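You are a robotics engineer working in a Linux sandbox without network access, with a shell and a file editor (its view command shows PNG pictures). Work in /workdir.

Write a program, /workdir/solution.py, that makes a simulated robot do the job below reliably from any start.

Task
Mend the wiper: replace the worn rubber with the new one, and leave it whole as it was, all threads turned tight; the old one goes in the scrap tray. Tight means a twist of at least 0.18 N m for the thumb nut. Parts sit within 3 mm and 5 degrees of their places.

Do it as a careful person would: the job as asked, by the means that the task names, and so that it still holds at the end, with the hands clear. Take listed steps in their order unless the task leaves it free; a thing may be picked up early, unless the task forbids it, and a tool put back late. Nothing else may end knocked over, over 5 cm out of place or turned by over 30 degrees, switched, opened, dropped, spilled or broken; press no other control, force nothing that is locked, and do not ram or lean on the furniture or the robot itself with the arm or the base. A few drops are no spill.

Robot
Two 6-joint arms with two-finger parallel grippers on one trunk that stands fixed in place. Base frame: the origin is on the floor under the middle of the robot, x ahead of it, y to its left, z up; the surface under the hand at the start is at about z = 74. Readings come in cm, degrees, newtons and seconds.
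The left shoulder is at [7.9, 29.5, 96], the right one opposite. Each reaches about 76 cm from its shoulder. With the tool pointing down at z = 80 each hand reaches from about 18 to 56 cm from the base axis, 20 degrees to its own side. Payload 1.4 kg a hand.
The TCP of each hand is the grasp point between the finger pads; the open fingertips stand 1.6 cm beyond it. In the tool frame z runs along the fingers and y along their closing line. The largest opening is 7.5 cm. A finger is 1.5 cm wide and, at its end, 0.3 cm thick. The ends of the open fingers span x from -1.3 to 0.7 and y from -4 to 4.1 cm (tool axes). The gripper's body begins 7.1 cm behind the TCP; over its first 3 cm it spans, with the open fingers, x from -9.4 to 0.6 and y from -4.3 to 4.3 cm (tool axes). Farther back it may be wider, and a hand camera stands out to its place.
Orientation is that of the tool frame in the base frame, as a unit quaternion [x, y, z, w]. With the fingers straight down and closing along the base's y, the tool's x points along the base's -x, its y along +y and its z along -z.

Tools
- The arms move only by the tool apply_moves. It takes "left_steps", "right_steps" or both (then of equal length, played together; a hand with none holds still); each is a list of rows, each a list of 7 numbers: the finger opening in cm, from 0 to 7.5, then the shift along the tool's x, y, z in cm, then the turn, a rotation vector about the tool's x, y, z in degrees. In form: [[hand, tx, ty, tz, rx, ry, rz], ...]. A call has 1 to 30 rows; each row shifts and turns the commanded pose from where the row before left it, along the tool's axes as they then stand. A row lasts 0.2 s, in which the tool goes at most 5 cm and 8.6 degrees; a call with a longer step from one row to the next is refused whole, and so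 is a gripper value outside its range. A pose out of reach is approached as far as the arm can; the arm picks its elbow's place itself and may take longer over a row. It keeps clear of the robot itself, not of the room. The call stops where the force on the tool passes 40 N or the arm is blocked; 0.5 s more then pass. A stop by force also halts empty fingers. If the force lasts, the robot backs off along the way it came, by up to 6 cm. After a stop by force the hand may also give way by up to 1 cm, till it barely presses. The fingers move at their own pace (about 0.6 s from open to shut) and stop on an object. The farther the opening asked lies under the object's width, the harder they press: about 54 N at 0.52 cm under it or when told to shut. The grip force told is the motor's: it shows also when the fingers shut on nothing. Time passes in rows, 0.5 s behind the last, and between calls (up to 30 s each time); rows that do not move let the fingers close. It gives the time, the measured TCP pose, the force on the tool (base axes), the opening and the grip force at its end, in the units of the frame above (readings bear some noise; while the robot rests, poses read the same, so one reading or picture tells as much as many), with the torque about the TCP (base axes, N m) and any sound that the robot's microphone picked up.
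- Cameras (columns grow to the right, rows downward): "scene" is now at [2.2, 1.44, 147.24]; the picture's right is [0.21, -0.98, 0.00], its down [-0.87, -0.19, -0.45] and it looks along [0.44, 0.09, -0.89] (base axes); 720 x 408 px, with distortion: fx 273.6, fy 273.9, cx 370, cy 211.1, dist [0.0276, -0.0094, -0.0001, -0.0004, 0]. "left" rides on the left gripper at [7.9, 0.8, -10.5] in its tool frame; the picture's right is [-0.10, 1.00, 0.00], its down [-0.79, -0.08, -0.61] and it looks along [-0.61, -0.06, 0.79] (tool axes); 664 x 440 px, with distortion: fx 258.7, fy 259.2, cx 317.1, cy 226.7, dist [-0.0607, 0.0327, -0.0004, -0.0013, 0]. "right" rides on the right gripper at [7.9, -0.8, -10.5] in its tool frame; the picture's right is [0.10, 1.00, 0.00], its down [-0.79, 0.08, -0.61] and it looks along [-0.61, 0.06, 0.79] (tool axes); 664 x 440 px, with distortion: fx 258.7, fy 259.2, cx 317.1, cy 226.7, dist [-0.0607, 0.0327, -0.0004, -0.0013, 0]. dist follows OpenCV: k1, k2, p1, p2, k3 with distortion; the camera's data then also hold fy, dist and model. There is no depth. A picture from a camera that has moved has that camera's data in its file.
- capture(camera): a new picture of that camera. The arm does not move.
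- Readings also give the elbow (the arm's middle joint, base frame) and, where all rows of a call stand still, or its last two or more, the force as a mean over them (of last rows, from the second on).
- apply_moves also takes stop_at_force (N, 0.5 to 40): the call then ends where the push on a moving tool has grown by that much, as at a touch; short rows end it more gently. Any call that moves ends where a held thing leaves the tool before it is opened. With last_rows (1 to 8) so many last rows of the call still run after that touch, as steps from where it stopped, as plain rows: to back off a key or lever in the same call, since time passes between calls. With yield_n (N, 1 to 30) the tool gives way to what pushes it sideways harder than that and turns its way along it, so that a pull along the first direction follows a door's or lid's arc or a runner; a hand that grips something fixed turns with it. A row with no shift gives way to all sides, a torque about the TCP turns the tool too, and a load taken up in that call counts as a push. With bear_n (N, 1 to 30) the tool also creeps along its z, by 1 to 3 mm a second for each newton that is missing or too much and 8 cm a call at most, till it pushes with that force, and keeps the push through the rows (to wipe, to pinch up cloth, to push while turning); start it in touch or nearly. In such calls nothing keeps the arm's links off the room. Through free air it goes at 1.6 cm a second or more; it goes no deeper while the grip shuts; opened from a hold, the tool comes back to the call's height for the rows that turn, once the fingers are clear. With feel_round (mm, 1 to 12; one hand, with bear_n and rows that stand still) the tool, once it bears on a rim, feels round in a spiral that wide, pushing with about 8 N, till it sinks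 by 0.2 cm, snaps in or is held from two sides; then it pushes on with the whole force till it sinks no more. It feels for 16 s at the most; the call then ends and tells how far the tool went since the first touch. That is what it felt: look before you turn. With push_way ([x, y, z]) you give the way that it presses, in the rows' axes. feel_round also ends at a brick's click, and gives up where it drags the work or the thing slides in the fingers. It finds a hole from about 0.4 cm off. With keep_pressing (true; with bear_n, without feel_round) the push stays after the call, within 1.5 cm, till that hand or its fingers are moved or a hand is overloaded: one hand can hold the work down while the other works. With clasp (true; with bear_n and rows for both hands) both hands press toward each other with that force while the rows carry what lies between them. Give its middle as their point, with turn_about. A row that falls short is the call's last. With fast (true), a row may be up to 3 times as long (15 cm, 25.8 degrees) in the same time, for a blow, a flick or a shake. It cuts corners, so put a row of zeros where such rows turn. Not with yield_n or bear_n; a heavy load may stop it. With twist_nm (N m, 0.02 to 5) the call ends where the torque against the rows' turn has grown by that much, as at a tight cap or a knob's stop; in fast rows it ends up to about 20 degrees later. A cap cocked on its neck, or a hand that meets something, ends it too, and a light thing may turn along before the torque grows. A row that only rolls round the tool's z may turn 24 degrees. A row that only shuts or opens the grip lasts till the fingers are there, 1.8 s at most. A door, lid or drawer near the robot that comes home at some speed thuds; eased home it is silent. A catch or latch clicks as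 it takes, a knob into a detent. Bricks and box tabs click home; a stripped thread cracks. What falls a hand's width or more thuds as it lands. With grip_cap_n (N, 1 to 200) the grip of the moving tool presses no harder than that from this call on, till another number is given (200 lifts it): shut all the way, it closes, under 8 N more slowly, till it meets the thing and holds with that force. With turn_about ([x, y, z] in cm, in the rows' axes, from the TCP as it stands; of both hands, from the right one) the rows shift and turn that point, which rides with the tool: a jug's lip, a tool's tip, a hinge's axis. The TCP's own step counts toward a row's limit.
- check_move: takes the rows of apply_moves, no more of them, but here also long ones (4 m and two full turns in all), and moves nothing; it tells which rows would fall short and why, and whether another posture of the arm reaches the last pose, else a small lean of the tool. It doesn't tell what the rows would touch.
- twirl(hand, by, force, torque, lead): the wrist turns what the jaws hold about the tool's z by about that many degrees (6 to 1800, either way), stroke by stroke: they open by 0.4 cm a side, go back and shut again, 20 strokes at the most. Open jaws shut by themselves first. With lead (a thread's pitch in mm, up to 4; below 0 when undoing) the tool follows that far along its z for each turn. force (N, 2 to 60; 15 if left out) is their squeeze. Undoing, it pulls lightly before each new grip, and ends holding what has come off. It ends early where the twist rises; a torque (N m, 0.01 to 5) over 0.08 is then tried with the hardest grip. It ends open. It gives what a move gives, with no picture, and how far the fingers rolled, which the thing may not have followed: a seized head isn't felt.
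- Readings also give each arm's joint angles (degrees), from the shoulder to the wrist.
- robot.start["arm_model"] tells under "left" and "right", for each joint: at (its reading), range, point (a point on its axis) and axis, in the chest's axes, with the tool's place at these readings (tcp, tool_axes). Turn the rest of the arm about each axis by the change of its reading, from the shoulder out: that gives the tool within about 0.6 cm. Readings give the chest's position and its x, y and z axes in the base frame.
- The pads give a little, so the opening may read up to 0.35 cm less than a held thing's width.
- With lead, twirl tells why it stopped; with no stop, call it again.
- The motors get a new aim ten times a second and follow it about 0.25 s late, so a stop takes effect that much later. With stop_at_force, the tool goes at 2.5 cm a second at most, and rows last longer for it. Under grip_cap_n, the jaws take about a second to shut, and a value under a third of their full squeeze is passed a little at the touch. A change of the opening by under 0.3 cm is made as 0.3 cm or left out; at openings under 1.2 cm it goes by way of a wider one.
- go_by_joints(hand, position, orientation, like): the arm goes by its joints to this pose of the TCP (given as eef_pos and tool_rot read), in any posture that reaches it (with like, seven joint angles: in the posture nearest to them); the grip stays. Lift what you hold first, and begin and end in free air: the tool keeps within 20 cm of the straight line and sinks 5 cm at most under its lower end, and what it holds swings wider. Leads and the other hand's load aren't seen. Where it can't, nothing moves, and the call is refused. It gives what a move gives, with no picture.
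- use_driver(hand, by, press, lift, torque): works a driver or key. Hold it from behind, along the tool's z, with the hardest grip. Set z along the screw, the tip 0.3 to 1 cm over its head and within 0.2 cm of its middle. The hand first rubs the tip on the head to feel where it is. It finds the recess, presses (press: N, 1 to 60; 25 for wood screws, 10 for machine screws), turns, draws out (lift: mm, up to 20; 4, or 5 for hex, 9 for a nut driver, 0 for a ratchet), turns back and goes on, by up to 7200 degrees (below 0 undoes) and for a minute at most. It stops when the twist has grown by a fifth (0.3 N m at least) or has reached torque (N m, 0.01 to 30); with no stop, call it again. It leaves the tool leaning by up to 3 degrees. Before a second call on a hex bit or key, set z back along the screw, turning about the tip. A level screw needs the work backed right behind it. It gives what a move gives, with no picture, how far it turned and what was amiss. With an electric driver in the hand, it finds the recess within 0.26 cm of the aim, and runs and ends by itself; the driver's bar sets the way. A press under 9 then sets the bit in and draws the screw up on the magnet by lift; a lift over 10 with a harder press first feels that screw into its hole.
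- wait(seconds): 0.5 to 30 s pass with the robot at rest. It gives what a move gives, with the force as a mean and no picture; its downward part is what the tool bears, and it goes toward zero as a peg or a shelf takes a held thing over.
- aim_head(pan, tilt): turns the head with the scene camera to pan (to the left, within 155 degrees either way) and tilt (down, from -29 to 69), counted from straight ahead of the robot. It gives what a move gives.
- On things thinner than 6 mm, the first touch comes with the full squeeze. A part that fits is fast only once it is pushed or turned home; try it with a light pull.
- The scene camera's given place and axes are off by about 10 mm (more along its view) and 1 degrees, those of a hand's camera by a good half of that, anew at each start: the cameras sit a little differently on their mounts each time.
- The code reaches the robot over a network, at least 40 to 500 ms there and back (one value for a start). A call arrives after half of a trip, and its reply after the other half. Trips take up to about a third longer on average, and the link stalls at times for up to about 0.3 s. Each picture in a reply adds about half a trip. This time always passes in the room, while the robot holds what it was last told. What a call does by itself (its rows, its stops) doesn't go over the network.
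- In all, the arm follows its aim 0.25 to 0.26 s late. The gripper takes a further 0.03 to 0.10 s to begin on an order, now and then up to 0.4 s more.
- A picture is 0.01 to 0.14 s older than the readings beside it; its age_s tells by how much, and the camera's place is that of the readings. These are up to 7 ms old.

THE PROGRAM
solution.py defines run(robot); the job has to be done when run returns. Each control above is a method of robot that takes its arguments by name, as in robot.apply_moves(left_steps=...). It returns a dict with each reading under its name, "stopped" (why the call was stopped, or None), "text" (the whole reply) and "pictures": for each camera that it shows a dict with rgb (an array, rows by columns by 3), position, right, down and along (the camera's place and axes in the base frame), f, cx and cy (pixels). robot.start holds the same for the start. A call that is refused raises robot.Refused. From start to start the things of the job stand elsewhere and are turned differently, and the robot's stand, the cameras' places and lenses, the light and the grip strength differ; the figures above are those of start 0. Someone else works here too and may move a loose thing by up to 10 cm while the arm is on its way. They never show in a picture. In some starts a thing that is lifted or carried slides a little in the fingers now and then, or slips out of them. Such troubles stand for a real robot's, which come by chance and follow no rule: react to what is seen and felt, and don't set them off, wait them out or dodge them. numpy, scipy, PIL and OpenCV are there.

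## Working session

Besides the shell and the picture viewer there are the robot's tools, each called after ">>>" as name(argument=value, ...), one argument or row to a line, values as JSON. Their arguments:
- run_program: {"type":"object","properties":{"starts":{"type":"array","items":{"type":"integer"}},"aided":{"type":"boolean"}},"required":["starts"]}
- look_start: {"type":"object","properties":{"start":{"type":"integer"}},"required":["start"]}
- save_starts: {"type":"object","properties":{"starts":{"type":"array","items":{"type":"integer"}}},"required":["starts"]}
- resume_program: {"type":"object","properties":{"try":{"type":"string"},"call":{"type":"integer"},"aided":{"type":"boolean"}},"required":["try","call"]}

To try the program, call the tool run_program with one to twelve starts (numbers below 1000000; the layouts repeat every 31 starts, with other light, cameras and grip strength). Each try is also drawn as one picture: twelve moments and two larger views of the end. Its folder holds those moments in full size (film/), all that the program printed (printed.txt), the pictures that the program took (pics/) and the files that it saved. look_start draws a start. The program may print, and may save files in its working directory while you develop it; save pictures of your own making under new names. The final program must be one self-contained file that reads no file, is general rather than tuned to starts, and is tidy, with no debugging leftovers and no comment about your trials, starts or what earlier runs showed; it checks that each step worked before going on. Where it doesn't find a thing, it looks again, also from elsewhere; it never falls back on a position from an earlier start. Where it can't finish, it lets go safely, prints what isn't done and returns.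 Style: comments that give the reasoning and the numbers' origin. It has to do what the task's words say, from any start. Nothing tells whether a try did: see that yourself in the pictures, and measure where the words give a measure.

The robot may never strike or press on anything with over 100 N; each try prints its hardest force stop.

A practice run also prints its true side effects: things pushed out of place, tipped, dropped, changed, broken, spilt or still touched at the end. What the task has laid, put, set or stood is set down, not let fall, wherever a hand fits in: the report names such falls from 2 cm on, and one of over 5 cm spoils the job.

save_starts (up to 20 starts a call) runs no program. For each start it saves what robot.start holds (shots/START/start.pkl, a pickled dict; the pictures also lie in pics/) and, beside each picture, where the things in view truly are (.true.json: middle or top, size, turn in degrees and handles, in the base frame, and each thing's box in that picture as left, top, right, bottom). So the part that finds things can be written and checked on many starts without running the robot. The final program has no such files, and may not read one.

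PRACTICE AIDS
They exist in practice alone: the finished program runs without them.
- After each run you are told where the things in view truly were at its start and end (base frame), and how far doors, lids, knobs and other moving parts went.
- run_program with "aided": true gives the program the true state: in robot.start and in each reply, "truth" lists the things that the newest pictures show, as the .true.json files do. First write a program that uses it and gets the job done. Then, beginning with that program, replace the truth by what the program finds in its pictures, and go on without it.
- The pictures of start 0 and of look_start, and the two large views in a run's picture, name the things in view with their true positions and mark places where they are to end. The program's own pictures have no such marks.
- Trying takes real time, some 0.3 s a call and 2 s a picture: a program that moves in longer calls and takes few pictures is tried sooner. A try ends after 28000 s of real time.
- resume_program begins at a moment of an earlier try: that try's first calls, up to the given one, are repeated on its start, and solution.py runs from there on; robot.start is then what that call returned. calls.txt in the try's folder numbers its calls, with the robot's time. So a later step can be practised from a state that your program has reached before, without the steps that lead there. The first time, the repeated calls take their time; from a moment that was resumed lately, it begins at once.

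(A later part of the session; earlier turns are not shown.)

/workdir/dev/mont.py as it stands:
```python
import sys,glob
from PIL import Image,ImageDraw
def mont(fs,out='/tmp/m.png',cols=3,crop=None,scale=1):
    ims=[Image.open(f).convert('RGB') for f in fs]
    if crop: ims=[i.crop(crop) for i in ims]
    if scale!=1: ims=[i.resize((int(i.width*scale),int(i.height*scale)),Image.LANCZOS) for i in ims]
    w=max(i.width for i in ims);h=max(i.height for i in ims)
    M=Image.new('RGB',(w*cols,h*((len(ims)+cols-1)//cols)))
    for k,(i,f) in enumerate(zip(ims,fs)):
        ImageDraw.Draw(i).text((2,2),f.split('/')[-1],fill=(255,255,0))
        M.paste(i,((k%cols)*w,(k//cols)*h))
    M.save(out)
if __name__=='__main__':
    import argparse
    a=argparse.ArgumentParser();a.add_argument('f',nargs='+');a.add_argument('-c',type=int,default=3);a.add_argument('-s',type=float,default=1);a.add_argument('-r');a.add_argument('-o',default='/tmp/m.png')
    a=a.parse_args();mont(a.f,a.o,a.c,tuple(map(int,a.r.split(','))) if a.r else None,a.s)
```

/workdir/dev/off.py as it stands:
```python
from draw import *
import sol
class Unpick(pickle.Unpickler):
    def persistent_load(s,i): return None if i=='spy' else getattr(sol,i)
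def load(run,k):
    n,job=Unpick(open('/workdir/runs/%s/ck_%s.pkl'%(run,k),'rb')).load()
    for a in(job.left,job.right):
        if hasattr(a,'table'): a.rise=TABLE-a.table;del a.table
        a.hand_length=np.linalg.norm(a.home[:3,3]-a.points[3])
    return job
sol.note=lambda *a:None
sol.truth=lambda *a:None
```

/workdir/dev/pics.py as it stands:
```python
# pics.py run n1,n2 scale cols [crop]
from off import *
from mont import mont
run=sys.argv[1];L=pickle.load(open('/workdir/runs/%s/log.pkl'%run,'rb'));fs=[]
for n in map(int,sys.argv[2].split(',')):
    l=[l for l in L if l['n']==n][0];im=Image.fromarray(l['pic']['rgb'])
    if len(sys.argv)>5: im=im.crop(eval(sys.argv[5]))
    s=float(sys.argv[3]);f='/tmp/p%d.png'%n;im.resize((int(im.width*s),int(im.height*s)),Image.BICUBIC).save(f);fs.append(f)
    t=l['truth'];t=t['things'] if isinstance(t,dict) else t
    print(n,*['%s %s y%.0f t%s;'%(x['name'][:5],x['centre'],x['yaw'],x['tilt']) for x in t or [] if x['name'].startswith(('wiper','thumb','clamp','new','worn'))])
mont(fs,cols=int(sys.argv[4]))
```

>>> run_program(
  starts=[2033,2034,2035,2036,2037,2038,2039,2040,2041,2042,2043,2044],
  aided=true,
)

```text
start 2033: the program ran to its end; ended at 1728 s after 893 calls; force stops 0; side effects: none; picture: runs/067_start2033/film.png
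truly, at the start (base frame, cm): wiper handle middle [47.3, 3.4, 75.8], turned -154.0 degrees; new rubber middle [57.8, -22.2, 75.0], turned -28.0 degrees; clamp bar middle [46.0, 6.1, 76.0], turned -154.0 degrees; thumb nut middle [51.4, 8.7, 77.2], turned -154.0 degrees; thumb nut middle [40.6, 3.5, 77.2], turned -154.0 degrees; worn rubber middle [45.6, 7.0, 75.0], turned -154.0 degrees; scrap top [62.6, 24.4, 74.4], turned -96.0 degrees; scrap tray middle [62.6, 24.4, 75.1], turned -96.0 degrees; spare rubber board middle [61.7, -29.0, 74.3], turned -84.0 degrees
truly, at the end (base frame, cm): wiper handle middle [46.7, 2.7, 75.8], turned -152.0 degrees; new rubber middle [45.0, 6.1, 75.0], turned -152.0 degrees; clamp bar middle [45.3, 5.3, 76.0], turned -152.0 degrees; thumb nut middle [50.6, 8.1, 77.2], turned -153.0 degrees; thumb nut middle [40.0, 2.6, 77.2], turned -153.0 degrees; worn rubber middle [62.2, 24.3, 74.8], turned -7.0 degrees; scrap top [62.6, 24.4, 74.4], turned -96.0 degrees; spare rubber board middle [61.7, -29.0, 74.3], turned -84.0 degrees; scrap tray middle [62.6, 24.4, 75.1], turned -96.0 degrees

start 2034: the program ran to its end; ended at 1293 s after 726 calls; force stops 0; side effects: none; picture: runs/067_start2034/film.png
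truly, at the start (base frame, cm): wiper handle middle [42.6, -1.8, 75.8], turned -123.0 degrees; new rubber middle [46.1, -21.2, 75.0], turned 7.0 degrees; clamp bar middle [40.1, -0.2, 76.0], turned -123.0 degrees; thumb nut middle [43.4, 4.9, 77.2], turned -123.0 degrees; thumb nut middle [36.9, -5.2, 77.2], turned -123.0 degrees; worn rubber middle [39.3, 0.4, 75.0], turned -123.0 degrees; scrap top [51.8, 24.9, 74.4], turned -110.0 degrees; scrap tray middle [51.8, 24.9, 75.1], turned -110.0 degrees; spare rubber board middle [53.1, -24.9, 74.3], turned -95.0 degrees
truly, at the end (base frame, cm): wiper handle middle [42.1, -1.6, 75.8], turned -121.0 degrees; new rubber middle [38.8, 0.5, 75.0], turned -121.0 degrees; clamp bar middle [39.6, 0.0, 76.0], turned -121.0 degrees; thumb nut middle [42.7, 5.1, 77.2], turned -113.0 degrees; thumb nut middle [36.4, -5.2, 77.2], turned -120.0 degrees; worn rubber middle [52.1, 24.9, 74.8], turned -20.0 degrees; scrap top [51.8, 24.9, 74.4], turned -110.0 degrees; scrap tray middle [51.8, 24.9, 75.1], turned -110.0 degrees; spare rubber board middle [53.1, -24.9, 74.3], turned -95.0 degrees

start 2035: the program ran to its end; ended at 1280 s after 778 calls; force stops 0; side effects: none; picture: runs/067_start2035/film.png
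truly, at the start (base frame, cm): wiper handle middle [41.4, -2.6, 75.8], turned -102.0 degrees; new rubber middle [51.4, -33.3, 75.0], turned -86.0 degrees; clamp bar middle [38.4, -2.0, 76.0], turned -102.0 degrees; thumb nut middle [39.7, 3.9, 77.2], turned -102.0 degrees; thumb nut middle [37.2, -7.9, 77.2], turned -102.0 degrees; worn rubber middle [37.5, -1.8, 75.0], turned -102.0 degrees; scrap top [54.0, 25.4, 74.4], turned -100.0 degrees; spare rubber board middle [54.3, -28.7, 74.3], turned -90.0 degrees; scrap tray middle [54.0, 25.4, 75.1], turned -100.0 degrees
truly, at the end (base frame, cm): wiper handle middle [41.0, -2.0, 75.8], turned -101.0 degrees; new rubber middle [37.1, -1.2, 75.0], turned -101.0 degrees; clamp bar middle [38.0, -1.5, 76.0], turned -101.0 degrees; thumb nut middle [39.1, 4.4, 77.2], turned -105.0 degrees; thumb nut middle [36.9, -7.4, 77.2], turned -109.0 degrees; worn rubber middle [54.0, 25.5, 74.8], turned -10.0 degrees; scrap top [54.0, 25.4, 74.4], turned -100.0 degrees; spare rubber board middle [54.3, -28.7, 74.3], turned -90.0 degrees; scrap tray middle [54.0, 25.4, 75.1], turned -100.0 degrees

start 2036: the program ran to its end; ended at 1272 s after 768 calls; force stops 0; side effects: none; picture: runs/067_start2036/film.png
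truly, at the start (base frame, cm): wiper handle middle [57.2, 6.0, 75.8], turned -119.0 degrees; new rubber middle [45.3, -18.5, 75.0], turned -7.0 degrees; clamp bar middle [54.6, 7.4, 76.0], turned -119.0 degrees; thumb nut middle [57.5, 12.7, 77.2], turned -119.0 degrees; thumb nut middle [51.7, 2.2, 77.2], turned -119.0 degrees; worn rubber middle [53.8, 7.9, 75.0], turned -119.0 degrees; scrap top [52.9, 32.3, 74.4], turned -93.0 degrees; scrap tray middle [52.9, 32.3, 75.1], turned -93.0 degrees; spare rubber board middle [54.1, -21.3, 74.3], turned -86.0 degrees
truly, at the end (base frame, cm): wiper handle middle [55.6, 6.3, 75.8], turned -119.0 degrees; new rubber middle [52.3, 8.3, 75.0], turned -119.0 degrees; clamp bar middle [52.9, 7.8, 76.0], turned -119.0 degrees; thumb nut middle [55.9, 13.0, 77.2], turned -101.0 degrees; thumb nut middle [50.1, 2.6, 77.2], turned -119.0 degrees; worn rubber middle [53.1, 32.3, 74.8], turned -3.0 degrees; scrap top [52.9, 32.3, 74.4], turned -93.0 degrees; scrap tray middle [52.9, 32.3, 75.1], turned -93.0 degrees; spare rubber board middle [54.0, -21.3, 74.3], turned -86.0 degrees

start 2037: the program ran to its end; ended at 1314 s after 673 calls; force stops 0; side effects: none; picture: runs/067_start2037/film.png
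truly, at the start (base frame, cm): wiper handle middle [45.3, -3.0, 75.8], turned -130.0 degrees; new rubber middle [51.8, -27.0, 75.0], turned -171.0 degrees; clamp bar middle [43.0, -1.1, 76.0], turned -130.0 degrees; thumb nut middle [46.9, 3.5, 77.2], turned -130.0 degrees; thumb nut middle [39.1, -5.7, 77.2], turned -130.0 degrees; worn rubber middle [42.3, -0.5, 75.0], turned -130.0 degrees; scrap top [51.7, 24.9, 74.4], turned -97.0 degrees; spare rubber board middle [53.0, -24.9, 74.3], turned -83.0 degrees; scrap tray middle [51.7, 24.9, 75.1], turned -97.0 degrees
truly, at the end (base frame, cm): wiper handle middle [45.1, -2.7, 75.8], turned -129.0 degrees; new rubber middle [42.1, -0.2, 75.0], turned -129.0 degrees; clamp bar middle [42.6, -0.9, 76.0], turned -129.0 degrees; thumb nut middle [46.5, 3.8, 77.2], turned -117.0 degrees; thumb nut middle [39.0, -5.5, 77.2], turned -120.0 degrees; worn rubber middle [51.9, 24.7, 74.8], turned -7.0 degrees; scrap top [51.7, 24.9, 74.4], turned -97.0 degrees; scrap tray middle [51.7, 24.9, 75.1], turned -97.0 degrees; spare rubber board middle [53.0, -24.9, 74.3], turned -83.0 degrees

start 2038: the program ran to its end; ended at 1196 s after 724 calls; force stops 0; side effects: none; picture: runs/067_start2038/film.png
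truly, at the start (base frame, cm): wiper handle middle [46.6, 0.1, 75.8], turned -38.0 degrees; new rubber middle [56.9, -23.9, 75.0], turned 1.0 degrees; clamp bar middle [44.7, -2.3, 76.0], turned -38.0 degrees; thumb nut middle [40.0, 1.5, 77.2], turned -38.0 degrees; thumb nut middle [49.4, -6.0, 77.2], turned -38.0 degrees; worn rubber middle [44.1, -3.0, 75.0], turned -38.0 degrees; scrap top [58.6, 24.4, 74.4], turned -72.0 degrees; spare rubber board middle [58.3, -24.4, 74.3], turned -74.0 degrees; scrap tray middle [58.6, 24.4, 75.1], turned -72.0 degrees
truly, at the end (base frame, cm): wiper handle middle [45.6, -0.2, 75.8], turned -40.0 degrees; new rubber middle [43.1, -3.1, 75.0], turned -40.0 degrees; clamp bar middle [43.8, -2.6, 76.0], turned -40.0 degrees; thumb nut middle [39.1, 1.4, 77.2], turned -25.0 degrees; thumb nut middle [48.3, -6.3, 77.2], turned -40.0 degrees; worn rubber middle [58.2, 24.3, 74.8], turned 20.0 degrees; scrap top [58.4, 25.3, 74.4], turned -75.0 degrees; scrap tray middle [58.4, 25.3, 75.1], turned -75.0 degrees; spare rubber board middle [58.3, -24.4, 74.3], turned -74.0 degrees

start 2039: the program ran to its end; ended at 1115 s after 667 calls; force stops 0; side effects: none; picture: runs/067_start2039/film.png
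truly, at the start (base frame, cm): wiper handle middle [52.0, 10.9, 75.8], turned -80.0 degrees; new rubber middle [50.8, -17.9, 75.0], turned -102.0 degrees; clamp bar middle [49.1, 10.4, 76.0], turned -80.0 degrees; thumb nut middle [48.1, 16.3, 77.2], turned -80.0 degrees; thumb nut middle [50.1, 4.5, 77.2], turned -80.0 degrees; worn rubber middle [48.1, 10.2, 75.0], turned -80.0 degrees; scrap top [52.0, 34.7, 74.4], turned -100.0 degrees; scrap tray middle [52.0, 34.7, 75.1], turned -100.0 degrees; spare rubber board middle [53.8, -18.6, 74.3], turned -91.0 degrees
truly, at the end (base frame, cm): wiper handle middle [51.9, 10.5, 75.8], turned -81.0 degrees; new rubber middle [48.0, 10.0, 75.0], turned -81.0 degrees; clamp bar middle [48.9, 9.9, 76.0], turned -81.0 degrees; thumb nut middle [48.0, 15.9, 77.2], turned -60.0 degrees; thumb nut middle [49.9, 4.1, 77.2], turned -62.0 degrees; worn rubber middle [51.8, 34.7, 74.8], turned -10.0 degrees; scrap top [52.0, 34.7, 74.4], turned -100.0 degrees; scrap tray middle [52.0, 34.7, 75.1], turned -100.0 degrees; spare rubber board middle [53.7, -18.6, 74.3], turned -91.0 degrees

start 2040: the program ran to its end; ended at 1578 s after 759 calls; force stops 0; side effects: none; picture: runs/067_start2040/film.png
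truly, at the start (base frame, cm): wiper handle middle [50.2, -9.3, 75.8], turned -124.0 degrees; new rubber middle [53.0, -34.7, 75.0], turned 60.0 degrees; clamp bar middle [47.7, -7.6, 76.0], turned -124.0 degrees; thumb nut middle [51.0, -2.6, 77.2], turned -124.0 degrees; thumb nut middle [44.3, -12.6, 77.2], turned -124.0 degrees; worn rubber middle [46.9, -7.1, 75.0], turned -124.0 degrees; scrap top [63.5, 15.1, 74.4], turned -79.0 degrees; scrap tray middle [63.5, 15.1, 75.1], turned -79.0 degrees; spare rubber board middle [60.2, -39.9, 74.3], turned -109.0 degrees
truly, at the end (base frame, cm): wiper handle middle [49.8, -9.2, 75.8], turned -123.0 degrees; new rubber middle [46.5, -7.0, 75.0], turned -123.0 degrees; clamp bar middle [47.3, -7.7, 76.0], turned -123.0 degrees; thumb nut middle [50.5, -2.6, 77.2], turned -128.0 degrees; thumb nut middle [44.0, -12.6, 77.2], turned -37.0 degrees; worn rubber middle [65.0, 15.4, 74.8], turned 11.0 degrees; scrap top [64.5, 15.1, 74.4], turned -78.0 degrees; spare rubber board middle [60.3, -39.9, 74.3], turned -109.0 degrees

start 2041: the program ran to its end; ended at 1080 s after 665 calls; force stops 0; side effects: none; picture: runs/067_start2041/film.png
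truly, at the start (base frame, cm): wiper handle middle [48.9, 1.3, 75.8], turned -50.0 degrees; new rubber middle [52.4, -27.2, 75.0], turned -64.0 degrees; clamp bar middle [46.6, -0.7, 76.0], turned -50.0 degrees; thumb nut middle [42.7, 3.9, 77.2], turned -50.0 degrees; thumb nut middle [50.5, -5.3, 77.2], turned -50.0 degrees; worn rubber middle [45.9, -1.3, 75.0], turned -50.0 degrees; scrap top [53.0, 25.3, 74.4], turned -83.0 degrees; spare rubber board middle [52.5, -23.8, 74.3], turned -80.0 degrees; scrap tray middle [53.0, 25.3, 75.1], turned -83.0 degrees
truly, at the end (base frame, cm): wiper handle middle [48.1, 1.2, 75.8], turned -52.0 degrees; new rubber middle [44.9, -1.2, 75.0], turned -51.0 degrees; clamp bar middle [45.8, -0.7, 76.0], turned -51.0 degrees; thumb nut middle [42.0, 4.0, 77.2], turned -44.0 degrees; thumb nut middle [49.5, -5.4, 77.2], turned -34.0 degrees; worn rubber middle [53.0, 25.3, 74.8], turned 7.0 degrees; scrap top [52.9, 25.3, 74.4], turned -83.0 degrees; spare rubber board middle [52.5, -23.8, 74.3], turned -80.0 degrees; scrap tray middle [52.9, 25.3, 75.1], turned -83.0 degrees

start 2042: the program ran to its end; ended at 1793 s after 868 calls; force stops 0; side effects: none; picture: runs/067_start2042/film.png
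truly, at the start (base frame, cm): wiper handle middle [52.1, 6.4, 75.8], turned -67.0 degrees; new rubber middle [48.9, -16.9, 75.0], turned 30.0 degrees; clamp bar middle [49.3, 5.2, 76.0], turned -67.0 degrees; thumb nut middle [47.0, 10.8, 77.2], turned -67.0 degrees; thumb nut middle [51.7, -0.3, 77.2], turned -67.0 degrees; worn rubber middle [48.5, 4.9, 75.0], turned -67.0 degrees; scrap top [57.0, 25.6, 74.4], turned -90.0 degrees; spare rubber board middle [58.0, -22.9, 74.3], turned -93.0 degrees; scrap tray middle [57.0, 25.6, 75.1], turned -90.0 degrees
truly, at the end (base frame, cm): wiper handle middle [51.4, 6.4, 75.8], turned -70.0 degrees; new rubber middle [47.7, 5.2, 75.0], turned -70.0 degrees; clamp bar middle [48.6, 5.3, 76.0], turned -70.0 degrees; thumb nut middle [46.5, 11.0, 77.2], turned 167.0 degrees; thumb nut middle [50.6, -0.3, 77.2], turned -73.0 degrees; worn rubber middle [56.7, 25.7, 74.8], turned 0.0 degrees; scrap top [57.0, 25.6, 74.4], turned -90.0 degrees; scrap tray middle [57.0, 25.6, 75.1], turned -90.0 degrees; spare rubber board middle [58.0, -22.9, 74.3], turned -93.0 degrees

start 2043: the program ran to its end; ended at 1546 s after 766 calls; force stops 0; side effects: none; picture: runs/067_start2043/film.png
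truly, at the start (base frame, cm): wiper handle middle [37.6, -2.6, 75.8], turned -88.0 degrees; new rubber middle [50.5, -27.7, 75.0], turned -135.0 degrees; clamp bar middle [34.6, -2.7, 76.0], turned -88.0 degrees; thumb nut middle [34.3, 3.3, 77.2], turned -88.0 degrees; thumb nut middle [34.8, -8.7, 77.2], turned -88.0 degrees; worn rubber middle [33.6, -2.7, 75.0], turned -88.0 degrees; scrap top [52.9, 19.1, 74.4], turned -98.0 degrees; spare rubber board middle [51.0, -31.0, 74.3], turned -118.0 degrees; scrap tray middle [52.9, 19.1, 75.1], turned -98.0 degrees
truly, at the end (base frame, cm): wiper handle middle [37.1, -2.1, 75.8], turned -88.0 degrees; new rubber middle [33.2, -2.2, 75.0], turned -87.0 degrees; clamp bar middle [34.1, -2.3, 76.0], turned -88.0 degrees; thumb nut middle [33.9, 3.8, 77.2], turned -81.0 degrees; thumb nut middle [34.4, -8.2, 77.2], turned -102.0 degrees; worn rubber middle [53.2, 18.9, 74.8], turned -8.0 degrees; scrap top [52.9, 19.1, 74.4], turned -98.0 degrees; spare rubber board middle [51.0, -31.0, 74.3], turned -118.0 degrees; scrap tray middle [52.9, 19.1, 75.1], turned -98.0 degrees

start 2044: the program ran to its end; ended at 381 s after 145 calls; force stops 4, the hardest at 40 N; side effects: none; picture: runs/067_start2044/film.png
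truly, at the start (base frame, cm): wiper handle middle [52.6, 10.2, 75.8], turned -114.0 degrees; new rubber middle [60.9, -21.1, 75.0], turned -46.0 degrees; clamp bar middle [49.9, 11.4, 76.0], turned -114.0 degrees; thumb nut middle [52.3, 16.9, 77.2], turned -114.0 degrees; thumb nut middle [47.5, 5.9, 77.2], turned -114.0 degrees; worn rubber middle [49.0, 11.8, 75.0], turned -114.0 degrees; scrap top [64.4, 32.4, 74.4], turned -85.0 degrees; scrap tray middle [64.4, 32.4, 75.1], turned -85.0 degrees
truly, at the end (base frame, cm): wiper handle middle [58.2, 8.2, 75.8], turned -108.0 degrees; new rubber middle [60.9, -21.1, 75.0], turned -46.0 degrees; clamp bar middle [55.3, 9.2, 76.0], turned -109.0 degrees; thumb nut middle [57.3, 14.9, 77.2], turned -108.0 degrees; thumb nut middle [53.5, 3.5, 77.2], turned -108.0 degrees; worn rubber middle [54.5, 9.5, 75.0], turned -109.0 degrees; scrap top [64.4, 32.4, 74.4], turned -85.0 degrees; scrap tray middle [64.4, 32.4, 75.1], turned -85.0 degrees; spare rubber board middle [64.4, -20.0, 74.3], turned -90.0 degrees
GAVE UP 2 the right hand cannot find the wiper
```

```bash
cd /workdir; grep -E 'TROUBLE|DROPPED|GAVE|FAILED|stray|examine' runs/067_*/notes.txt | cut -c10-190
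```

```text
start2033/notes.txt:493|954 TROUBLE Stuck('the right hand is stopped or has lost the thumb nut') play:916 < ease:946 < follow:972 < glide:975 < travel:1150 < carry:1389 < look_past:
start2033/notes.txt:493|954 DROPPED thumb nut 0.0 [ 29.   -17.04  78.74]
start2033/notes.txt:501|965 examine [-0.01  0.   -1.  ] True
start2033/notes.txt:505|973 examine [-0.01  0.01 -1.  ] True
start2033/notes.txt:505|973 stray [-0.01  0.01 -1.  ] [ 28.5  -13.36  73.48] [  28.5   -13.36   75.61 -123.76  130.7     0.  ] -179.82219136313358
start2033/notes.txt:525|1015 examine [ 0.  0. -1.] True
start2033/notes.txt:525|1015 stray [ 0.  0. -1.] [ 33.17 -29.23  73.48] [  33.11  -30.26   75.23 -100.88  106.53   36.72] 139.77379663451782
start2033/notes.txt:555|1070 examine [ 1.   -0.01 -0.  ] True
start2033/notes.txt:555|1070 stray [ 1.   -0.01 -0.  ] [ 33.01 -31.02  74.24] [ 33.01 -29.99  75.99 104.28 103.95 -37.95] 50.114303470992326
start2033/notes.txt:575|1106 examine [ 0.   -0.01  1.  ] False
start2033/notes.txt:577|1110 examine [ 0.01 -0.02  1.  ] False
start2034/notes.txt:370|659 TROUBLE Stuck('the clamp bar is no longer where it was') take:1331 < pick_up:1508 < fit_strip:1902 < <lambda>:1572
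start2036/notes.txt:234|429 TROUBLE Stuck('the left hand is stopped or has lost the thumb nut') play:916 < ease:946 < follow:972 < glide:975 < lift:1384 < lift_nut:1749 < remove_nut
start2036/notes.txt:234|429 DROPPED thumb nut 0.66 [32.48  5.93 78.11]
start2036/notes.txt:242|440 examine [0.02 0.01 1.  ] True
start2036/notes.txt:246|445 examine [ 0.01 -0.01  1.  ] True
start2036/notes.txt:246|445 stray [ 0.01 -0.01  1.  ] [32.72  5.91 77.06] [ 32.72   5.91  79.19  -0.96 180.     0.  ] 0.30294021510931757
start2036/notes.txt:266|470 examine [-0.04  0.02  1.  ] False
start2040/notes.txt:120|266 TROUBLE Stuck('the right hand is stopped or has lost the thumb nut') play:916 < ease:946 < follow:972 < glide:975 < travel:1150 < carry:1389 < put:1403 <
start2040/notes.txt:120|266 DROPPED thumb nut 1.14 [32.92 -6.   78.74]
start2040/notes.txt:128|280 examine [-0.02  0.02  1.  ] True
start2040/notes.txt:132|287 examine [0.01 0.02 1.  ] True
start2040/notes.txt:132|287 stray [0.01 0.02 1.  ] [32.9  -5.83 77.11] [ 32.9   -5.83  79.24   2.9  179.98  -0.  ] -1.0422911218000102
start2040/notes.txt:139|301 TROUBLE Stuck('the right hand is stopped or has lost the thumb nut') play:916 < ease:946 < follow:972 < glide:975 < lift:1384 < pick_up_stray_nut:1479 < 
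start2040/notes.txt:139|301 DROPPED thumb nut 0.0 [32.8  -5.88 78.21]
start2040/notes.txt:147|314 examine [0.01 0.02 1.  ] True
start2040/notes.txt:151|321 examine [0.01 0.02 1.  ] True
start2040/notes.txt:151|321 stray [0.01 0.02 1.  ] [32.71 -5.77 77.09] [ 32.71  -5.77  79.22   2.9  179.98  -0.  ] -1.407062043617706
start2040/notes.txt:171|354 examine [0.01 0.01 1.  ] False
start2040/notes.txt:173|358 examine [0.02 0.02 1.  ] False
start2040/notes.txt:183|376 TROUBLE Stuck('the right hand is stopped or has lost the thumb nut') play:916 < ease:946 < follow:972 < glide:975 < lift:1384 < pick_up:1509 < keep_aside
start2040/notes.txt:183|376 DROPPED thumb nut 0.0 [ 29.19 -16.65  76.01]
start2040/notes.txt:191|388 examine [ 0.02 -0.01  1.  ] False
start2040/notes.txt:193|392 examine [ 0.03 -0.02  1.  ] False
start2040/notes.txt:340|707 TROUBLE Stuck('the worn rubber does not lie in the tray') scrap_worn_rubber:1850
start2042/notes.txt:275|598 TROUBLE Stuck('the left hand is stopped or has lost the worn rubber') play:916 < ease:946 < follow:972 < glide:975 < lift:1384 < take_off_strip:1809 < sc
start2042/notes.txt:275|598 DROPPED worn rubber 0.0 [33.31 -0.11 77.52]
start2042/notes.txt:330|706 TROUBLE Stuck('the right hand is stopped or has lost the new rubber') play:916 < ease:946 < follow:972 < glide:975 < travel:1152 < carry:1389 < put:1403 
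start2042/notes.txt:330|706 DROPPED new rubber 0.0 [ 35.22 -26.14  78.55]
start2042/notes.txt:597|1242 TROUBLE Stuck('the left hand is stopped or has lost the thumb nut') play:916 < ease:946 < follow:972 < glide:975 < travel:1150 < carry:1389 < look_past:
start2042/notes.txt:597|1242 DROPPED thumb nut 0.0 [27.68 17.19 78.74]
start2042/notes.txt:605|1255 examine [-0. -0. -1.] True
start2042/notes.txt:609|1265 examine [-0.   -0.01 -1.  ] True
start2042/notes.txt:609|1265 stray [-0.   -0.01 -1.  ] [30.7  19.51 73.48] [ 30.7   19.51  75.61 127.71 126.85  -0.  ] -179.71610999376068
start2042/notes.txt:629|1310 examine [ 0.02  0.01 -1.  ] True
start2042/notes.txt:629|1310 stray [ 0.02  0.01 -1.  ] [31.83 30.   73.5 ] [ 31.83  31.03  75.25 104.49 103.79 -38.03] 139.55833559673326
start2042/notes.txt:631|1315 TROUBLE Stuck('the thumb nut is no longer where it was') take:1331 < pick_up_stray_nut:1478 < pick_up:1516 < keep_aside:1793 < fit_nut:1931 < <lambda>:1
start2042/notes.txt:637|1328 examine [ 0.01  0.   -1.  ] True
start2042/notes.txt:641|1335 examine [ 0.01 -0.   -1.  ] True
start2042/notes.txt:641|1335 stray [ 0.01 -0.   -1.  ] [31.91 30.09 73.48] [ 31.92  30.89  75.4  110.81 110.07 -29.69] 149.668943961982
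start2042/notes.txt:643|1342 TROUBLE Stuck('the thumb nut is no longer where it was') take:1331 < pick_up_stray_nut:1478 < pick_up:1516 < keep_aside:1793 < fit_nut:1931 < <lambda>:1
start2042/notes.txt:649|1354 examine [ 0.01  0.01 -1.  ] True
start2042/notes.txt:653|1362 examine [ 0.01  0.01 -1.  ] True
start2042/notes.txt:653|1362 stray [ 0.01  0.01 -1.  ] [31.86 30.08 73.49] [  31.86   29.28   75.41 -109.99  110.74   29.47] 149.9265902266653
start2042/notes.txt:673|1400 examine [ 0.   -0.01  1.  ] False
start2042/notes.txt:675|1404 examine [-0.04 -0.01  1.  ] False
start2043/notes.txt:340|708 TROUBLE Stuck('the clamp bar is no longer where it was') take:1331 < pick_up:1508 < fit_strip:1902 < <lambda>:1572
start2043/notes.txt:593|1198 TROUBLE Stuck('the left hand is stopped or has lost the thumb nut') play:916 < ease:946 < follow:972 < glide:975 < travel:1150 < carry:1389 < look_past:
start2043/notes.txt:593|1198 DROPPED thumb nut 0.0 [27.95 17.03 78.69]
start2043/notes.txt:601|1209 examine [-0. -0.  1.] False
start2043/notes.txt:603|1212 examine [0. 0. 1.] False
start2044/notes.txt:32|51 TROUBLE Stuck('the left hand has missed the wiper') take:1340 < slide_wiper:1632 < bring_wiper:1668
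start2044/notes.txt:47|80 TROUBLE Stuck('the left hand has missed the wiper') take:1340 < slide_wiper:1632 < bring_wiper:1668
start2044/notes.txt:57|114 TROUBLE Stuck('the right arm is stopped on its way') travel:1154 < take:1323 < slide_wiper:1632 < bring_wiper:1668
start2044/notes.txt:60|118 TROUBLE Stuck('the right arm cannot reach that far') play:903 < ease:946 < move:954 < travel:1148 < park:1159 < use:1163 < find:1251 < slide_wiper:1622 < 
start2044/notes.txt:64|126 TROUBLE Stuck('the right arm is stopped on its way') travel:1154 < park:1159 < use:1163 < find:1251 < slide_wiper:1622 < bring_wiper:1668
start2044/notes.txt:77|166 TROUBLE Stuck('the left hand has missed the wiper') take:1340 < slide_wiper:1632 < bring_wiper:1668
start2044/notes.txt:87|204 TROUBLE Stuck('the right arm is stopped on its way') travel:1154 < take:1323 < slide_wiper:1632 < bring_wiper:1668
start2044/notes.txt:109|269 TROUBLE Stuck('the right hand has missed the wiper') take:1340 < slide_wiper:1632 < bring_wiper:1668
start2044/notes.txt:128|325 TROUBLE Stuck('the right hand cannot find the wiper') find:1256 < slide_wiper:1631 < bring_wiper:1668
start2044/notes.txt:143|374 TROUBLE Stuck('the right hand cannot find the wiper') find:1256 < slide_wiper:1631 < bring_wiper:1668
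start2044/notes.txt:143|374 GAVE UP
```

```bash
cd /workdir; grep -v '^   T' runs/067_start2044/notes.txt | cut -c1-170 | head -75; grep '^   T' runs/067_start2044/notes.txt | cut -c1-50 | head
```

```text
0|0 == 0 find the things
3|3 mount [0.99]
6|7 mount [1.]
8|9 survey wiper 0.57 [49.5  11.25] -114
8|9 survey scrap tray 0.97 [63.25 32.  ] -174
8|9 survey new rubber 0.96 [ 61.5  -20.75] -48
8|9 survey board 0.83 [ 64. -20.] -180
8|9 == 1 look at the wiper
11|17 sight wiper [ 0.15  0.44 -0.11  0.31  1.2   0.05] 0.89 146
14|20 sight wiper [ 0.05  0.21  0.17  0.19 -0.2   0.38] 0.88 123
17|24 sight wiper [-0.09 -0.07 -0.16  0.04  0.52 -0.25] 0.92 153
20|28 sight wiper [ 0.01  0.01 -0.01  0.09  0.03  0.16] 0.88 145
20|28 cal [-0.   -0.2   0.25 -1.23  0.44  0.66  0.01  0.73  0.02  0.94] [0.01 0.04 0.06 0.11 0.08 0.11]
20|28 head error [0.9  0.49 0.  ]
20|28 == 2 bring the wiper near
22|30 sight wiper [ 0.13 -0.01  0.02  0.02 -0.02  0.06] 0.91 149
22|30 slid [-18.51 -11.69  -0.02  -0.03   0.01  22.95]
22|30 slide left [ -0.     5.4    3.14  -0.   179.45  14.12]
24|36 sight wiper [-0.16 -0.21  0.07  0.26 -0.18 -0.38] 0.87 73
26|39 sight wiper [ 0.15  0.    0.1   0.17 -0.19 -0.29] 0.78 61
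32|51 took wiper 0.0 [ 0.05  0.14  0.61  0.08 -0.19  0.46]
32|51 TROUBLE Stuck('the left hand has missed the wiper') take:1340 < slide_wiper:1632 < bring_wiper:1668
37|58 sight wiper [ 1.53 -0.22 -0.06 -0.43  0.43  0.33] 0.94 154
37|58 slid [-20.03 -11.27  -0.12  -0.01  -0.04  23.28]
37|58 slide left [ -0.28   5.32   3.36   1.56 169.12  17.77]
39|66 sight wiper [-0.14 -0.07 -0.12 -0.06  0.23  0.43] 0.85 78
41|69 sight wiper [ 0.2   0.03  0.16  0.32 -0.7  -0.74] 0.77 60
47|80 took wiper 0.07 [-0.66  0.25  0.31  0.95  1.45  0.3 ]
47|80 TROUBLE Stuck('the left hand has missed the wiper') take:1340 < slide_wiper:1632 < bring_wiper:1668
52|87 sight wiper [ 1.19 -0.27 -0.28 -0.02  0.64 -1.38] 0.96 157
52|87 slid [-21.28 -10.97   0.12  -0.21  -0.25  24.98]
52|87 slide right [   6.8     5.58    2.94 -171.06   -1.2    45.84]
56|106 sight wiper [-0.53  1.6   1.96 -3.51  0.03 -3.38] 0.59 107
   > 57 apply_moves stopped in row 25 (right hand): the force on the tool passed its limit at 40 N (the readings are from after the stop); the commanded pose is now the m
57|114 TROUBLE Stuck('the right arm is stopped on its way') travel:1154 < take:1323 < slide_wiper:1632 < bring_wiper:1668
   > 59 apply_moves stopped in row 10 (right hand): the force on the tool passed its limit at 40 N (the readings are from after the stop); the commanded pose is now the m
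60|118 TROUBLE Stuck('the right arm cannot reach that far') play:903 < ease:946 < move:954 < travel:1148 < park:1159 < use:1163 < find:1251 < slide_wiper:1622 < bring_wip
   > 62 apply_moves stopped in row 10 (right hand): the force on the tool passed its limit at 40 N (the readings are from after the stop); the commanded pose is now the m
   > 64 apply_moves stopped in row 12 (right hand): the force on the tool passed its limit at 40 N (the readings are from after the stop); the commanded pose is now the m
64|126 TROUBLE Stuck('the right arm is stopped on its way') travel:1154 < park:1159 < use:1163 < find:1251 < slide_wiper:1622 < bring_wiper:1668
71|140 sight wiper [ 0.33 -1.92 -2.06  3.25  0.04  3.15] 0.94 154
71|140 slid [-21.08 -10.64   0.22   0.06  -0.26  25.2 ]
71|140 slide left [ -0.     5.32   3.28  -0.   179.01  18.82]
73|155 sight wiper [ 0.21 -0.19  0.12 -0.23 -0.27  0.06] 0.77 65
75|158 sight wiper [ 0.12  0.05  0.34  0.48 -0.49 -0.54] 0.72 53
77|166 took wiper 0.0 [-0.28  0.32  0.38  0.38  0.48  0.74]
77|166 TROUBLE Stuck('the left hand has missed the wiper') take:1340 < slide_wiper:1632 < bring_wiper:1668
82|173 sight wiper [ 1.3  -0.12 -0.34 -0.05  0.82  1.18] 0.95 156
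82|173 slid [-22.7  -10.37   0.1   -0.12  -0.37  24.51]
82|173 slide right [   6.8     5.36    3.37 -162.61   -4.58   43.57]
86|196 sight wiper [-0.36  1.67  1.74 -2.75  1.7  -4.67] 0.58 105
   > 87 apply_moves stopped in row 17 (right hand): the arm was blocked; the commanded pose is now the measured one
87|204 TROUBLE Stuck('the right arm is stopped on its way') travel:1154 < take:1323 < slide_wiper:1632 < bring_wiper:1668
   > 88 apply_moves stopped in row 1 (right hand): the arm was blocked; the commanded pose is now the measured one
94|221 sight wiper [ 0.21 -2.03 -1.79  2.67 -1.71  4.45] 0.95 155
94|221 slid [-22.55 -10.01   0.15  -0.04  -0.34  24.74]
94|221 slide right [   6.8     5.36    3.37 -162.61   -4.58   43.57]
98|243 sight wiper [-0.28  1.76  2.04 -3.85 -0.3  -3.76] 0.58 99
100|249 sight wiper [ 0.64  0.11  0.42  3.83 -0.3   2.9 ] 0.63 72
102|254 sight wiper [-0.84 -1.02 -0.41  1.25  0.19  0.78] 0.56 58
109|269 took wiper 0.0 [-0.07  0.36  0.21  0.36 -0.19  0.3 ]
109|269 TROUBLE Stuck('the right hand has missed the wiper') take:1340 < slide_wiper:1632 < bring_wiper:1668
116|282 sight wiper [ 0.97 -0.51 -0.7  -0.82  0.03  6.73] 0.40 65
118|286 sight wiper [ 1.22 -1.57 -1.23 -2.59  0.61  5.51] 0.78 138
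118|286 slid [-23.3   -9.28  -0.68   1.34  -0.34  19.34]
118|286 slide right [   6.8     5.36    3.37 -162.61   -4.58   43.57]
122|311 sight wiper [ 0.42  2.01  1.01 -0.82  0.63 -4.2 ] 0.52 93
125|319 survey wiper 0.53 [56.    9.75] -108
128|325 sight wiper [-0.31  1.36  1.56 -3.3   1.99 -6.07] 0.52 94
128|325 TROUBLE Stuck('the right hand cannot find the wiper') find:1256 < slide_wiper:1631 < bring_wiper:1668
133|337 sight wiper [-0.26 -0.49 -0.15  0.22  0.62 -0.09] 0.96 157
133|337 slid [-23.74  -9.26   0.15  -0.12  -0.64  18.09]
133|337 slide right [   6.8     5.36    3.37 -162.61   -4.58   43.57]
137|360 sight wiper [ 0.23  2.14  1.68 -2.42  1.63 -5.77] 0.53 96
140|367 survey wiper 0.53 [56.    9.75] -108
   T; wiper [52.6, 10.2, 75.8] y-114 t0; new r [60
   T; wiper [54.1, 9.7, 75.8] y-114 t0; new r [60.
   T; wiper [55.5, 9.2, 75.8] y-116 t0; new r [60.
   T; wiper [55.5, 9.2, 75.8] y-116 t0; new r [60.
   T; wiper [56.9, 8.6, 75.8] y-115 t0; new r [60.
   T; wiper [56.9, 8.6, 75.8] y-115 t0; new r [60.
   T; wiper [58.2, 8.2, 75.8] y-108 t0; new r [60.
   T; wiper [58.2, 8.2, 75.8] y-108 t0; new r [60.
```

View /workdir/runs/067_start2044/film.png

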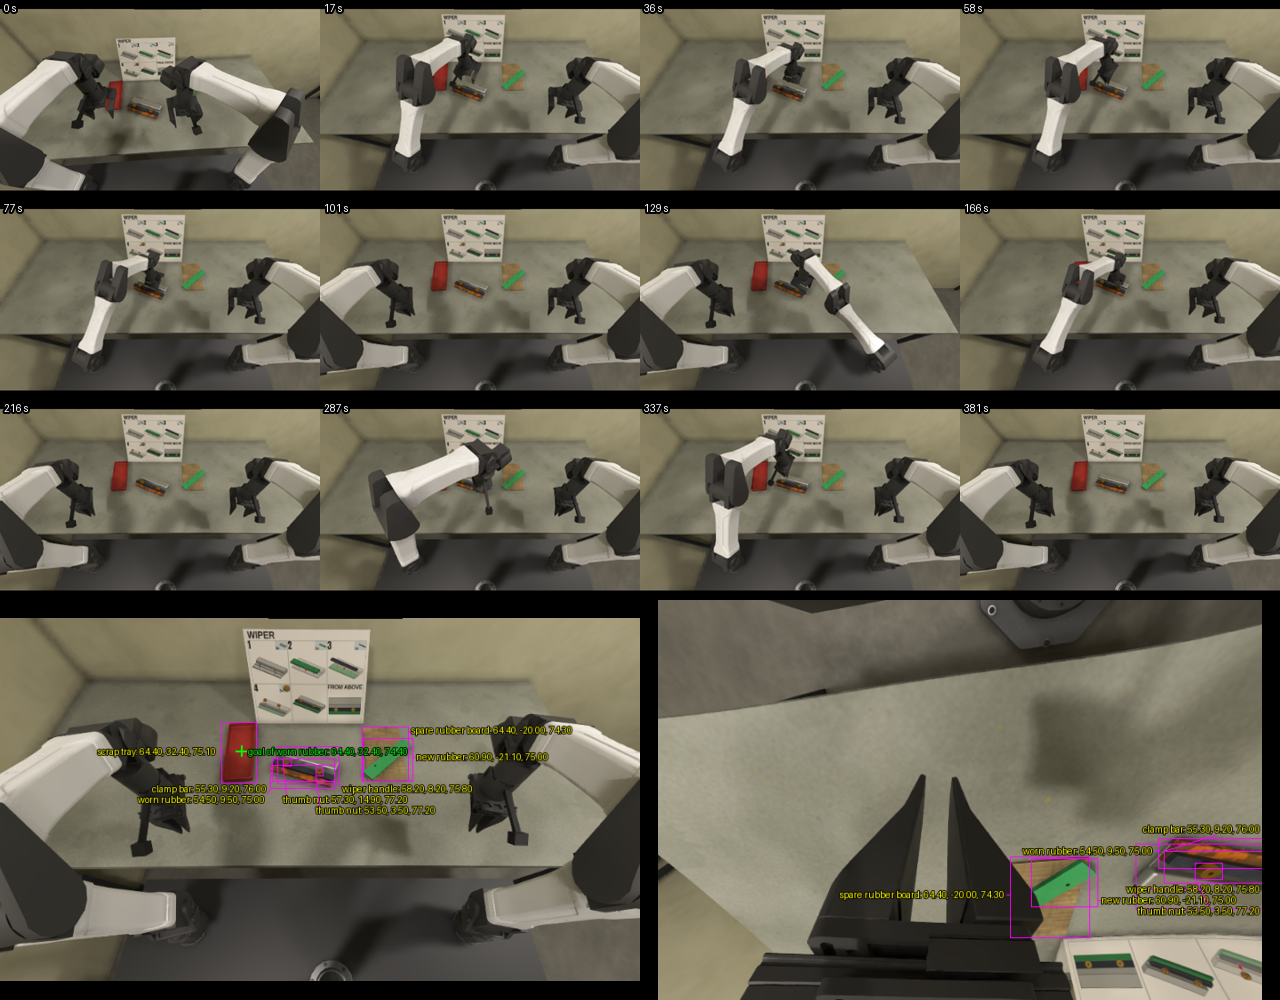

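```bash
cd /workdir/dev; python3 pics.py 067_start2044 24,26,41 0.9 3; for r in ../runs/06[2567]_*; do echo $(basename $r | cut -c10-) $(grep -E 'slide (l|r)|took wiper' $r/notes.txt | grep -A1 'slide [lr]' | grep -v '^--' | sed -E 's/^[0-9|]+ //; s/took wiper//; s/slide //' | head -4| tr -s ' ' | awk 'NR%2==1{printf "%s %s ", substr($1,1,1), $0~/\[/?substr($0,index($0,"[")):""} NR%2==0{printf "w%s z%s | ", $1, ($2=="["?$5:$4)}'); done | cut -c1-150
```

```text
24 wiper [52.6, 10.2, 75.8] y-114 t0; new r [60.9, -21.1, 75.0] y-46 t0; clamp [49.9, 11.4, 76.0] y-114 t0; thumb [52.3, 16.9, 77.2] y-114 t0; thumb [47.5, 5.9, 77.2] y-114 t0; worn  [49.0, 11.8, 75.0] y-114 t0; wiper [88.5, 7.5, 87.3] y-90 t0;
26 wiper [52.6, 10.2, 75.8] y-114 t0; new r [60.9, -21.1, 75.0] y-46 t0; clamp [49.9, 11.4, 76.0] y-114 t0; thumb [52.3, 16.9, 77.2] y-114 t0; thumb [47.5, 5.9, 77.2] y-114 t0; worn  [49.0, 11.8, 75.0] y-114 t0; wiper [88.5, 7.5, 87.3] y-90 t0;
41 wiper [54.1, 9.7, 75.8] y-114 t0; new r [60.9, -21.1, 75.0] y-46 t0; clamp [51.4, 10.9, 76.0] y-114 t0; thumb [53.8, 16.4, 77.2] y-114 t0; thumb [49.0, 5.5, 77.2] y-114 t0; worn  [50.5, 11.3, 75.0] y-114 t0; wiper [88.5, 7.5, 87.3] y-90 t0;
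10 l [ -0.28 5.65 2.78 0. 170. 0. ] w4.19 z-0.13 |
13 l [ -0.8 5.65 2.79 0. 150. 0. ] w4.18 z0.32 | l [ -0.8 5.65 2.79 0. 150. 0. ] w4.18 z0.3 |
18 l [ 0.28 5.65 2.78 -0. -170. -0. ] w4.18 z0.25 | l [ 0.28 5.65 2.78 -0. -170. -0. ] w4.19 z0.4 |
19 r [ 0.28 5.65 2.78 -179.32 0. 15.69] w4.17 z0.26 | r [ 0.28 5.65 2.78 -179.32 0. 15.69] w4.17 z0.22 |
21 r [ 6.8 5.51 3.09 -168.25 -2.36 45.08] w4.21 z0.11 | r [ 6.8 5.51 3.09 -168.25 -2.36 45.08] w4.26 z0.01 |
24 l [ -0.55 5.65 2.81 0. 160. 0. ] w4.16 z0.26 | l [ -0.55 5.65 2.81 0. 160. 0. ] w4.16 z0.24 |
26 l [ -0.55 5.65 2.81 0. 160. 0. ] w4.16 z0.21 | l [ -0.55 5.65 2.81 0. 160. 0. ] w4.16 z0.3 |
27 l [ -0.55 5.65 2.81 0. 160. 0. ] w4.18 z-0.01 | l [ -0.55 5.65 2.81 0. 160. 0. ] w4.18 z0.25 |
28 r [ 0. 5.65 2.7 -180. 0. 0. ] w4.17 z0.14 | r [ 0. 5.65 2.7 -180. 0. 0. ] w4.2 z-0.01 |
29 r [ 6.8 5.65 2.79 -173.87 0. 46.59] w4.2 z-0.14 | r [ 6.8 5.65 2.79 -173.87 0. 46.59] w4.18 z0.09 |
30 l [ 0.55 5.65 2.81 -0. -160. -0. ] w4.17 z0.27 |
6 r [ 0. 5.65 2.7 -180. 0. 0. ] w4.18 z0.15 |
1022 l [ 0.55 5.65 2.81 -0. -160. -0. ] w4.19 z0.3 | l [ 0.55 5.65 2.81 -0. -160. -0. ] w4.19 z0.26 |
1023 l [ -0. 5.65 2.7 0. 180. 0. ] w4.18 z-0.07 | l [ -0. 5.65 2.7 0. 180. 0. ] w4.18 z0.2 |
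1024 l [ -0.28 5.65 2.78 0. 170. 0. ] w4.18 z0.25 | l [ -0.28 5.65 2.78 0. 170. 0. ] w4.18 z0.14 |
1025 r [ 0.55 5.65 2.81 -177.27 0. 31.26] w4.18 z-0.26 | r [ 0.55 5.65 2.81 -177.27 0. 31.26] w4.17 z0.28 |
1026 r [ 0. 5.65 2.7 -180. 0. 0. ] w4.18 z0.3 | r [ 0. 5.65 2.7 -180. 0. 0. ] w4.18 z0.17 |
1027 r [ 0. 5.65 2.7 -180. 0. 0. ] w4.17 z0.28 | r [ 0. 5.65 2.7 -180. 0. 0. ] w4.17 z0.12 |
1028 l [ -0. 5.65 2.7 0. 180. 0. ] w4.18 z0.27 | l [ -0. 5.65 2.7 0. 180. 0. ] w4.2 z0.12 |
1030 l [ -0. 5.65 2.7 0. 180. 0. ] w4.18 z0.23 | l [ -0. 5.65 2.7 0. 180. 0. ] w4.18 z0.07 |
1031 l [ -0. 5.65 2.7 0. 180. 0. ] w4.18 z0.27 | l [ -0. 5.65 2.7 0. 180. 0. ] w4.18 z0.27 |
1032 r [ 0. 5.65 2.7 -180. 0. 0. ] w4.18 z0.24 | r [ 0. 5.65 2.7 -180. 0. 0. ] w4.18 z0.17 |
1033 r [ 0. 5.65 2.7 -180. 0. 0. ] w4.17 z0.22 | r [ 0. 5.65 2.7 -180. 0. 0. ] w4.2 z0.1 |
1034 l [ -2.28 5.65 2.78 0. 170. 0. ] w4.18 z0.2 | l [ -2.28 5.65 2.78 0. 170. 0. ] w4.18 z0.31 |
10 l [ -0.28 5.65 2.78 0. 170. 0. ] w4.18 z0.21 | r [ 0. 5.65 2.7 -180. 0. 0. ] w4.18 z0.29 |
1035 l [ -0.8 5.65 2.79 0. 150. 0. ] w4.22 z-0.27 | l [ -0.8 5.65 2.79 0. 150. 0. ] w4.18 z0.19 |
1037 l [ -0. 5.57 2.85 -0. 179.94 4.71] w4.2 z0.08 | l [ -0. 5.57 2.85 -0. 179.94 4.71] w4.2 z0.24 |
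1038 r [ 0. 5.65 2.7 -180. 0. 0. ] w4.17 z0.16 | r [ 0. 5.65 2.7 -180. 0. 0. ] w4.17 z0.25 |
1039 r [ 0. 5.65 2.7 -180. 0. 0. ] w4.19 z0.17 | r [ 0. 5.65 2.7 -180. 0. 0. ] w4.19 z0.23 |
1040 r [ 0. 5.65 2.7 -180. 0. 0. ] w4.19 z0.24 | r [ 0. 5.65 2.7 -180. 0. 0. ] w4.19 z-0.15 |
13 l [ -0.8 5.65 2.79 0. 150. 0. ] w4.18 z0.06 | l [ -0.8 5.65 2.79 0. 150. 0. ] w4.18 z0.29 |
19 r [ 0.28 5.65 2.78 -179.32 0. 15.69] w4.17 z0.27 | r [ 0.28 5.65 2.78 -179.32 0. 15.69] w4.17 z0.27 |
21 r [ 6.8 5.51 3.09 -168.25 -2.36 45.08] w4.21 z0.2 | r [ 6.8 5.51 3.09 -168.25 -2.36 45.08] w4.23 z0.07 |
26 l [ -0.55 5.65 2.81 0. 160. 0. ] w4.16 z0.28 | l [ -0.55 5.65 2.81 0. 160. 0. ] w4.19 z0.11 |
27 l [ -0.55 5.65 2.81 0. 160. 0. ] w4.18 z0.11 | l [ -0.55 5.65 2.81 0. 160. 0. ] w4.18 z0.14 |
6 r [ 0. 5.65 2.7 -180. 0. 0. ] w4.18 z-0.09 | r [ 0. 5.65 2.7 -180. 0. 0. ] w4.18 z0.23 |
2033 l [ 0.28 5.65 2.78 -0. -170. -0. ] w4.17 z0.29 | l [ 0.28 5.65 2.78 -0. -170. -0. ] w4.2 z0.44 |
2034 r [ 0.28 5.65 2.78 -179.32 0. 15.69] w4.18 z0.15 | r [ 0.28 5.65 2.78 -179.32 0. 15.69] w4.18 z0.24 |
2035 r [ 0. 5.65 2.7 -180. 0. 0. ] w4.19 z0.22 | r [ 0. 5.65 2.7 -180. 0. 0. ] w4.19 z0.2 |
2036 r [ 6.8 5.58 2.94 -171.06 -1.2 45.84] w4.22 z-0.12 | r [ 6.8 5.58 2.94 -171.06 -1.2 45.84] w4.19 z0.08 |
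2037 r [ 0.28 5.65 2.78 -179.32 0. 15.69] w4.19 z0.28 | r [ 0.28 5.65 2.78 -179.32 0. 15.69] w4.19 z0.23 |
2038 l [ -0.28 5.65 2.78 0. 170. 0. ] w4.21 z0.2 | l [ -0. 5.65 2.7 0. 180. 0. ] w4.21 z0.36 |
2039 l [ -0.55 5.65 2.81 0. 160. 0. ] w4.18 z0.1 | l [ -0.55 5.65 2.81 0. 160. 0. ] w4.18 z0.27 |
2040 r [ 0.55 5.65 2.81 -177.27 0. 31.26] w4.17 z0.28 | r [ 0.28 5.65 2.78 -179.32 0. 15.69] w4.17 z0.18 |
2041 l [ -0.55 5.65 2.81 0. 160. 0. ] w4.17 z0.28 | l [ -0.55 5.65 2.81 0. 160. 0. ] w4.19 z-0.02 |
2042 l [ -0.55 5.65 2.81 0. 160. 0. ] w4.17 z0. | l [ -0.55 5.65 2.81 0. 160. 0. ] w4.17 z-0.05 |
2043 r [ 0. 5.65 2.7 -180. 0. 0. ] w4.16 z0.34 | r [ 0. 5.65 2.7 -180. 0. 0. ] w4.16 z0.3 |
2044 l [ -0. 5.4 3.14 -0. 179.45 14.12] w0.0 z0.61 | l [ -0.28 5.32 3.36 1.56 169.12 17.77] w0.07 z0.31 |
```

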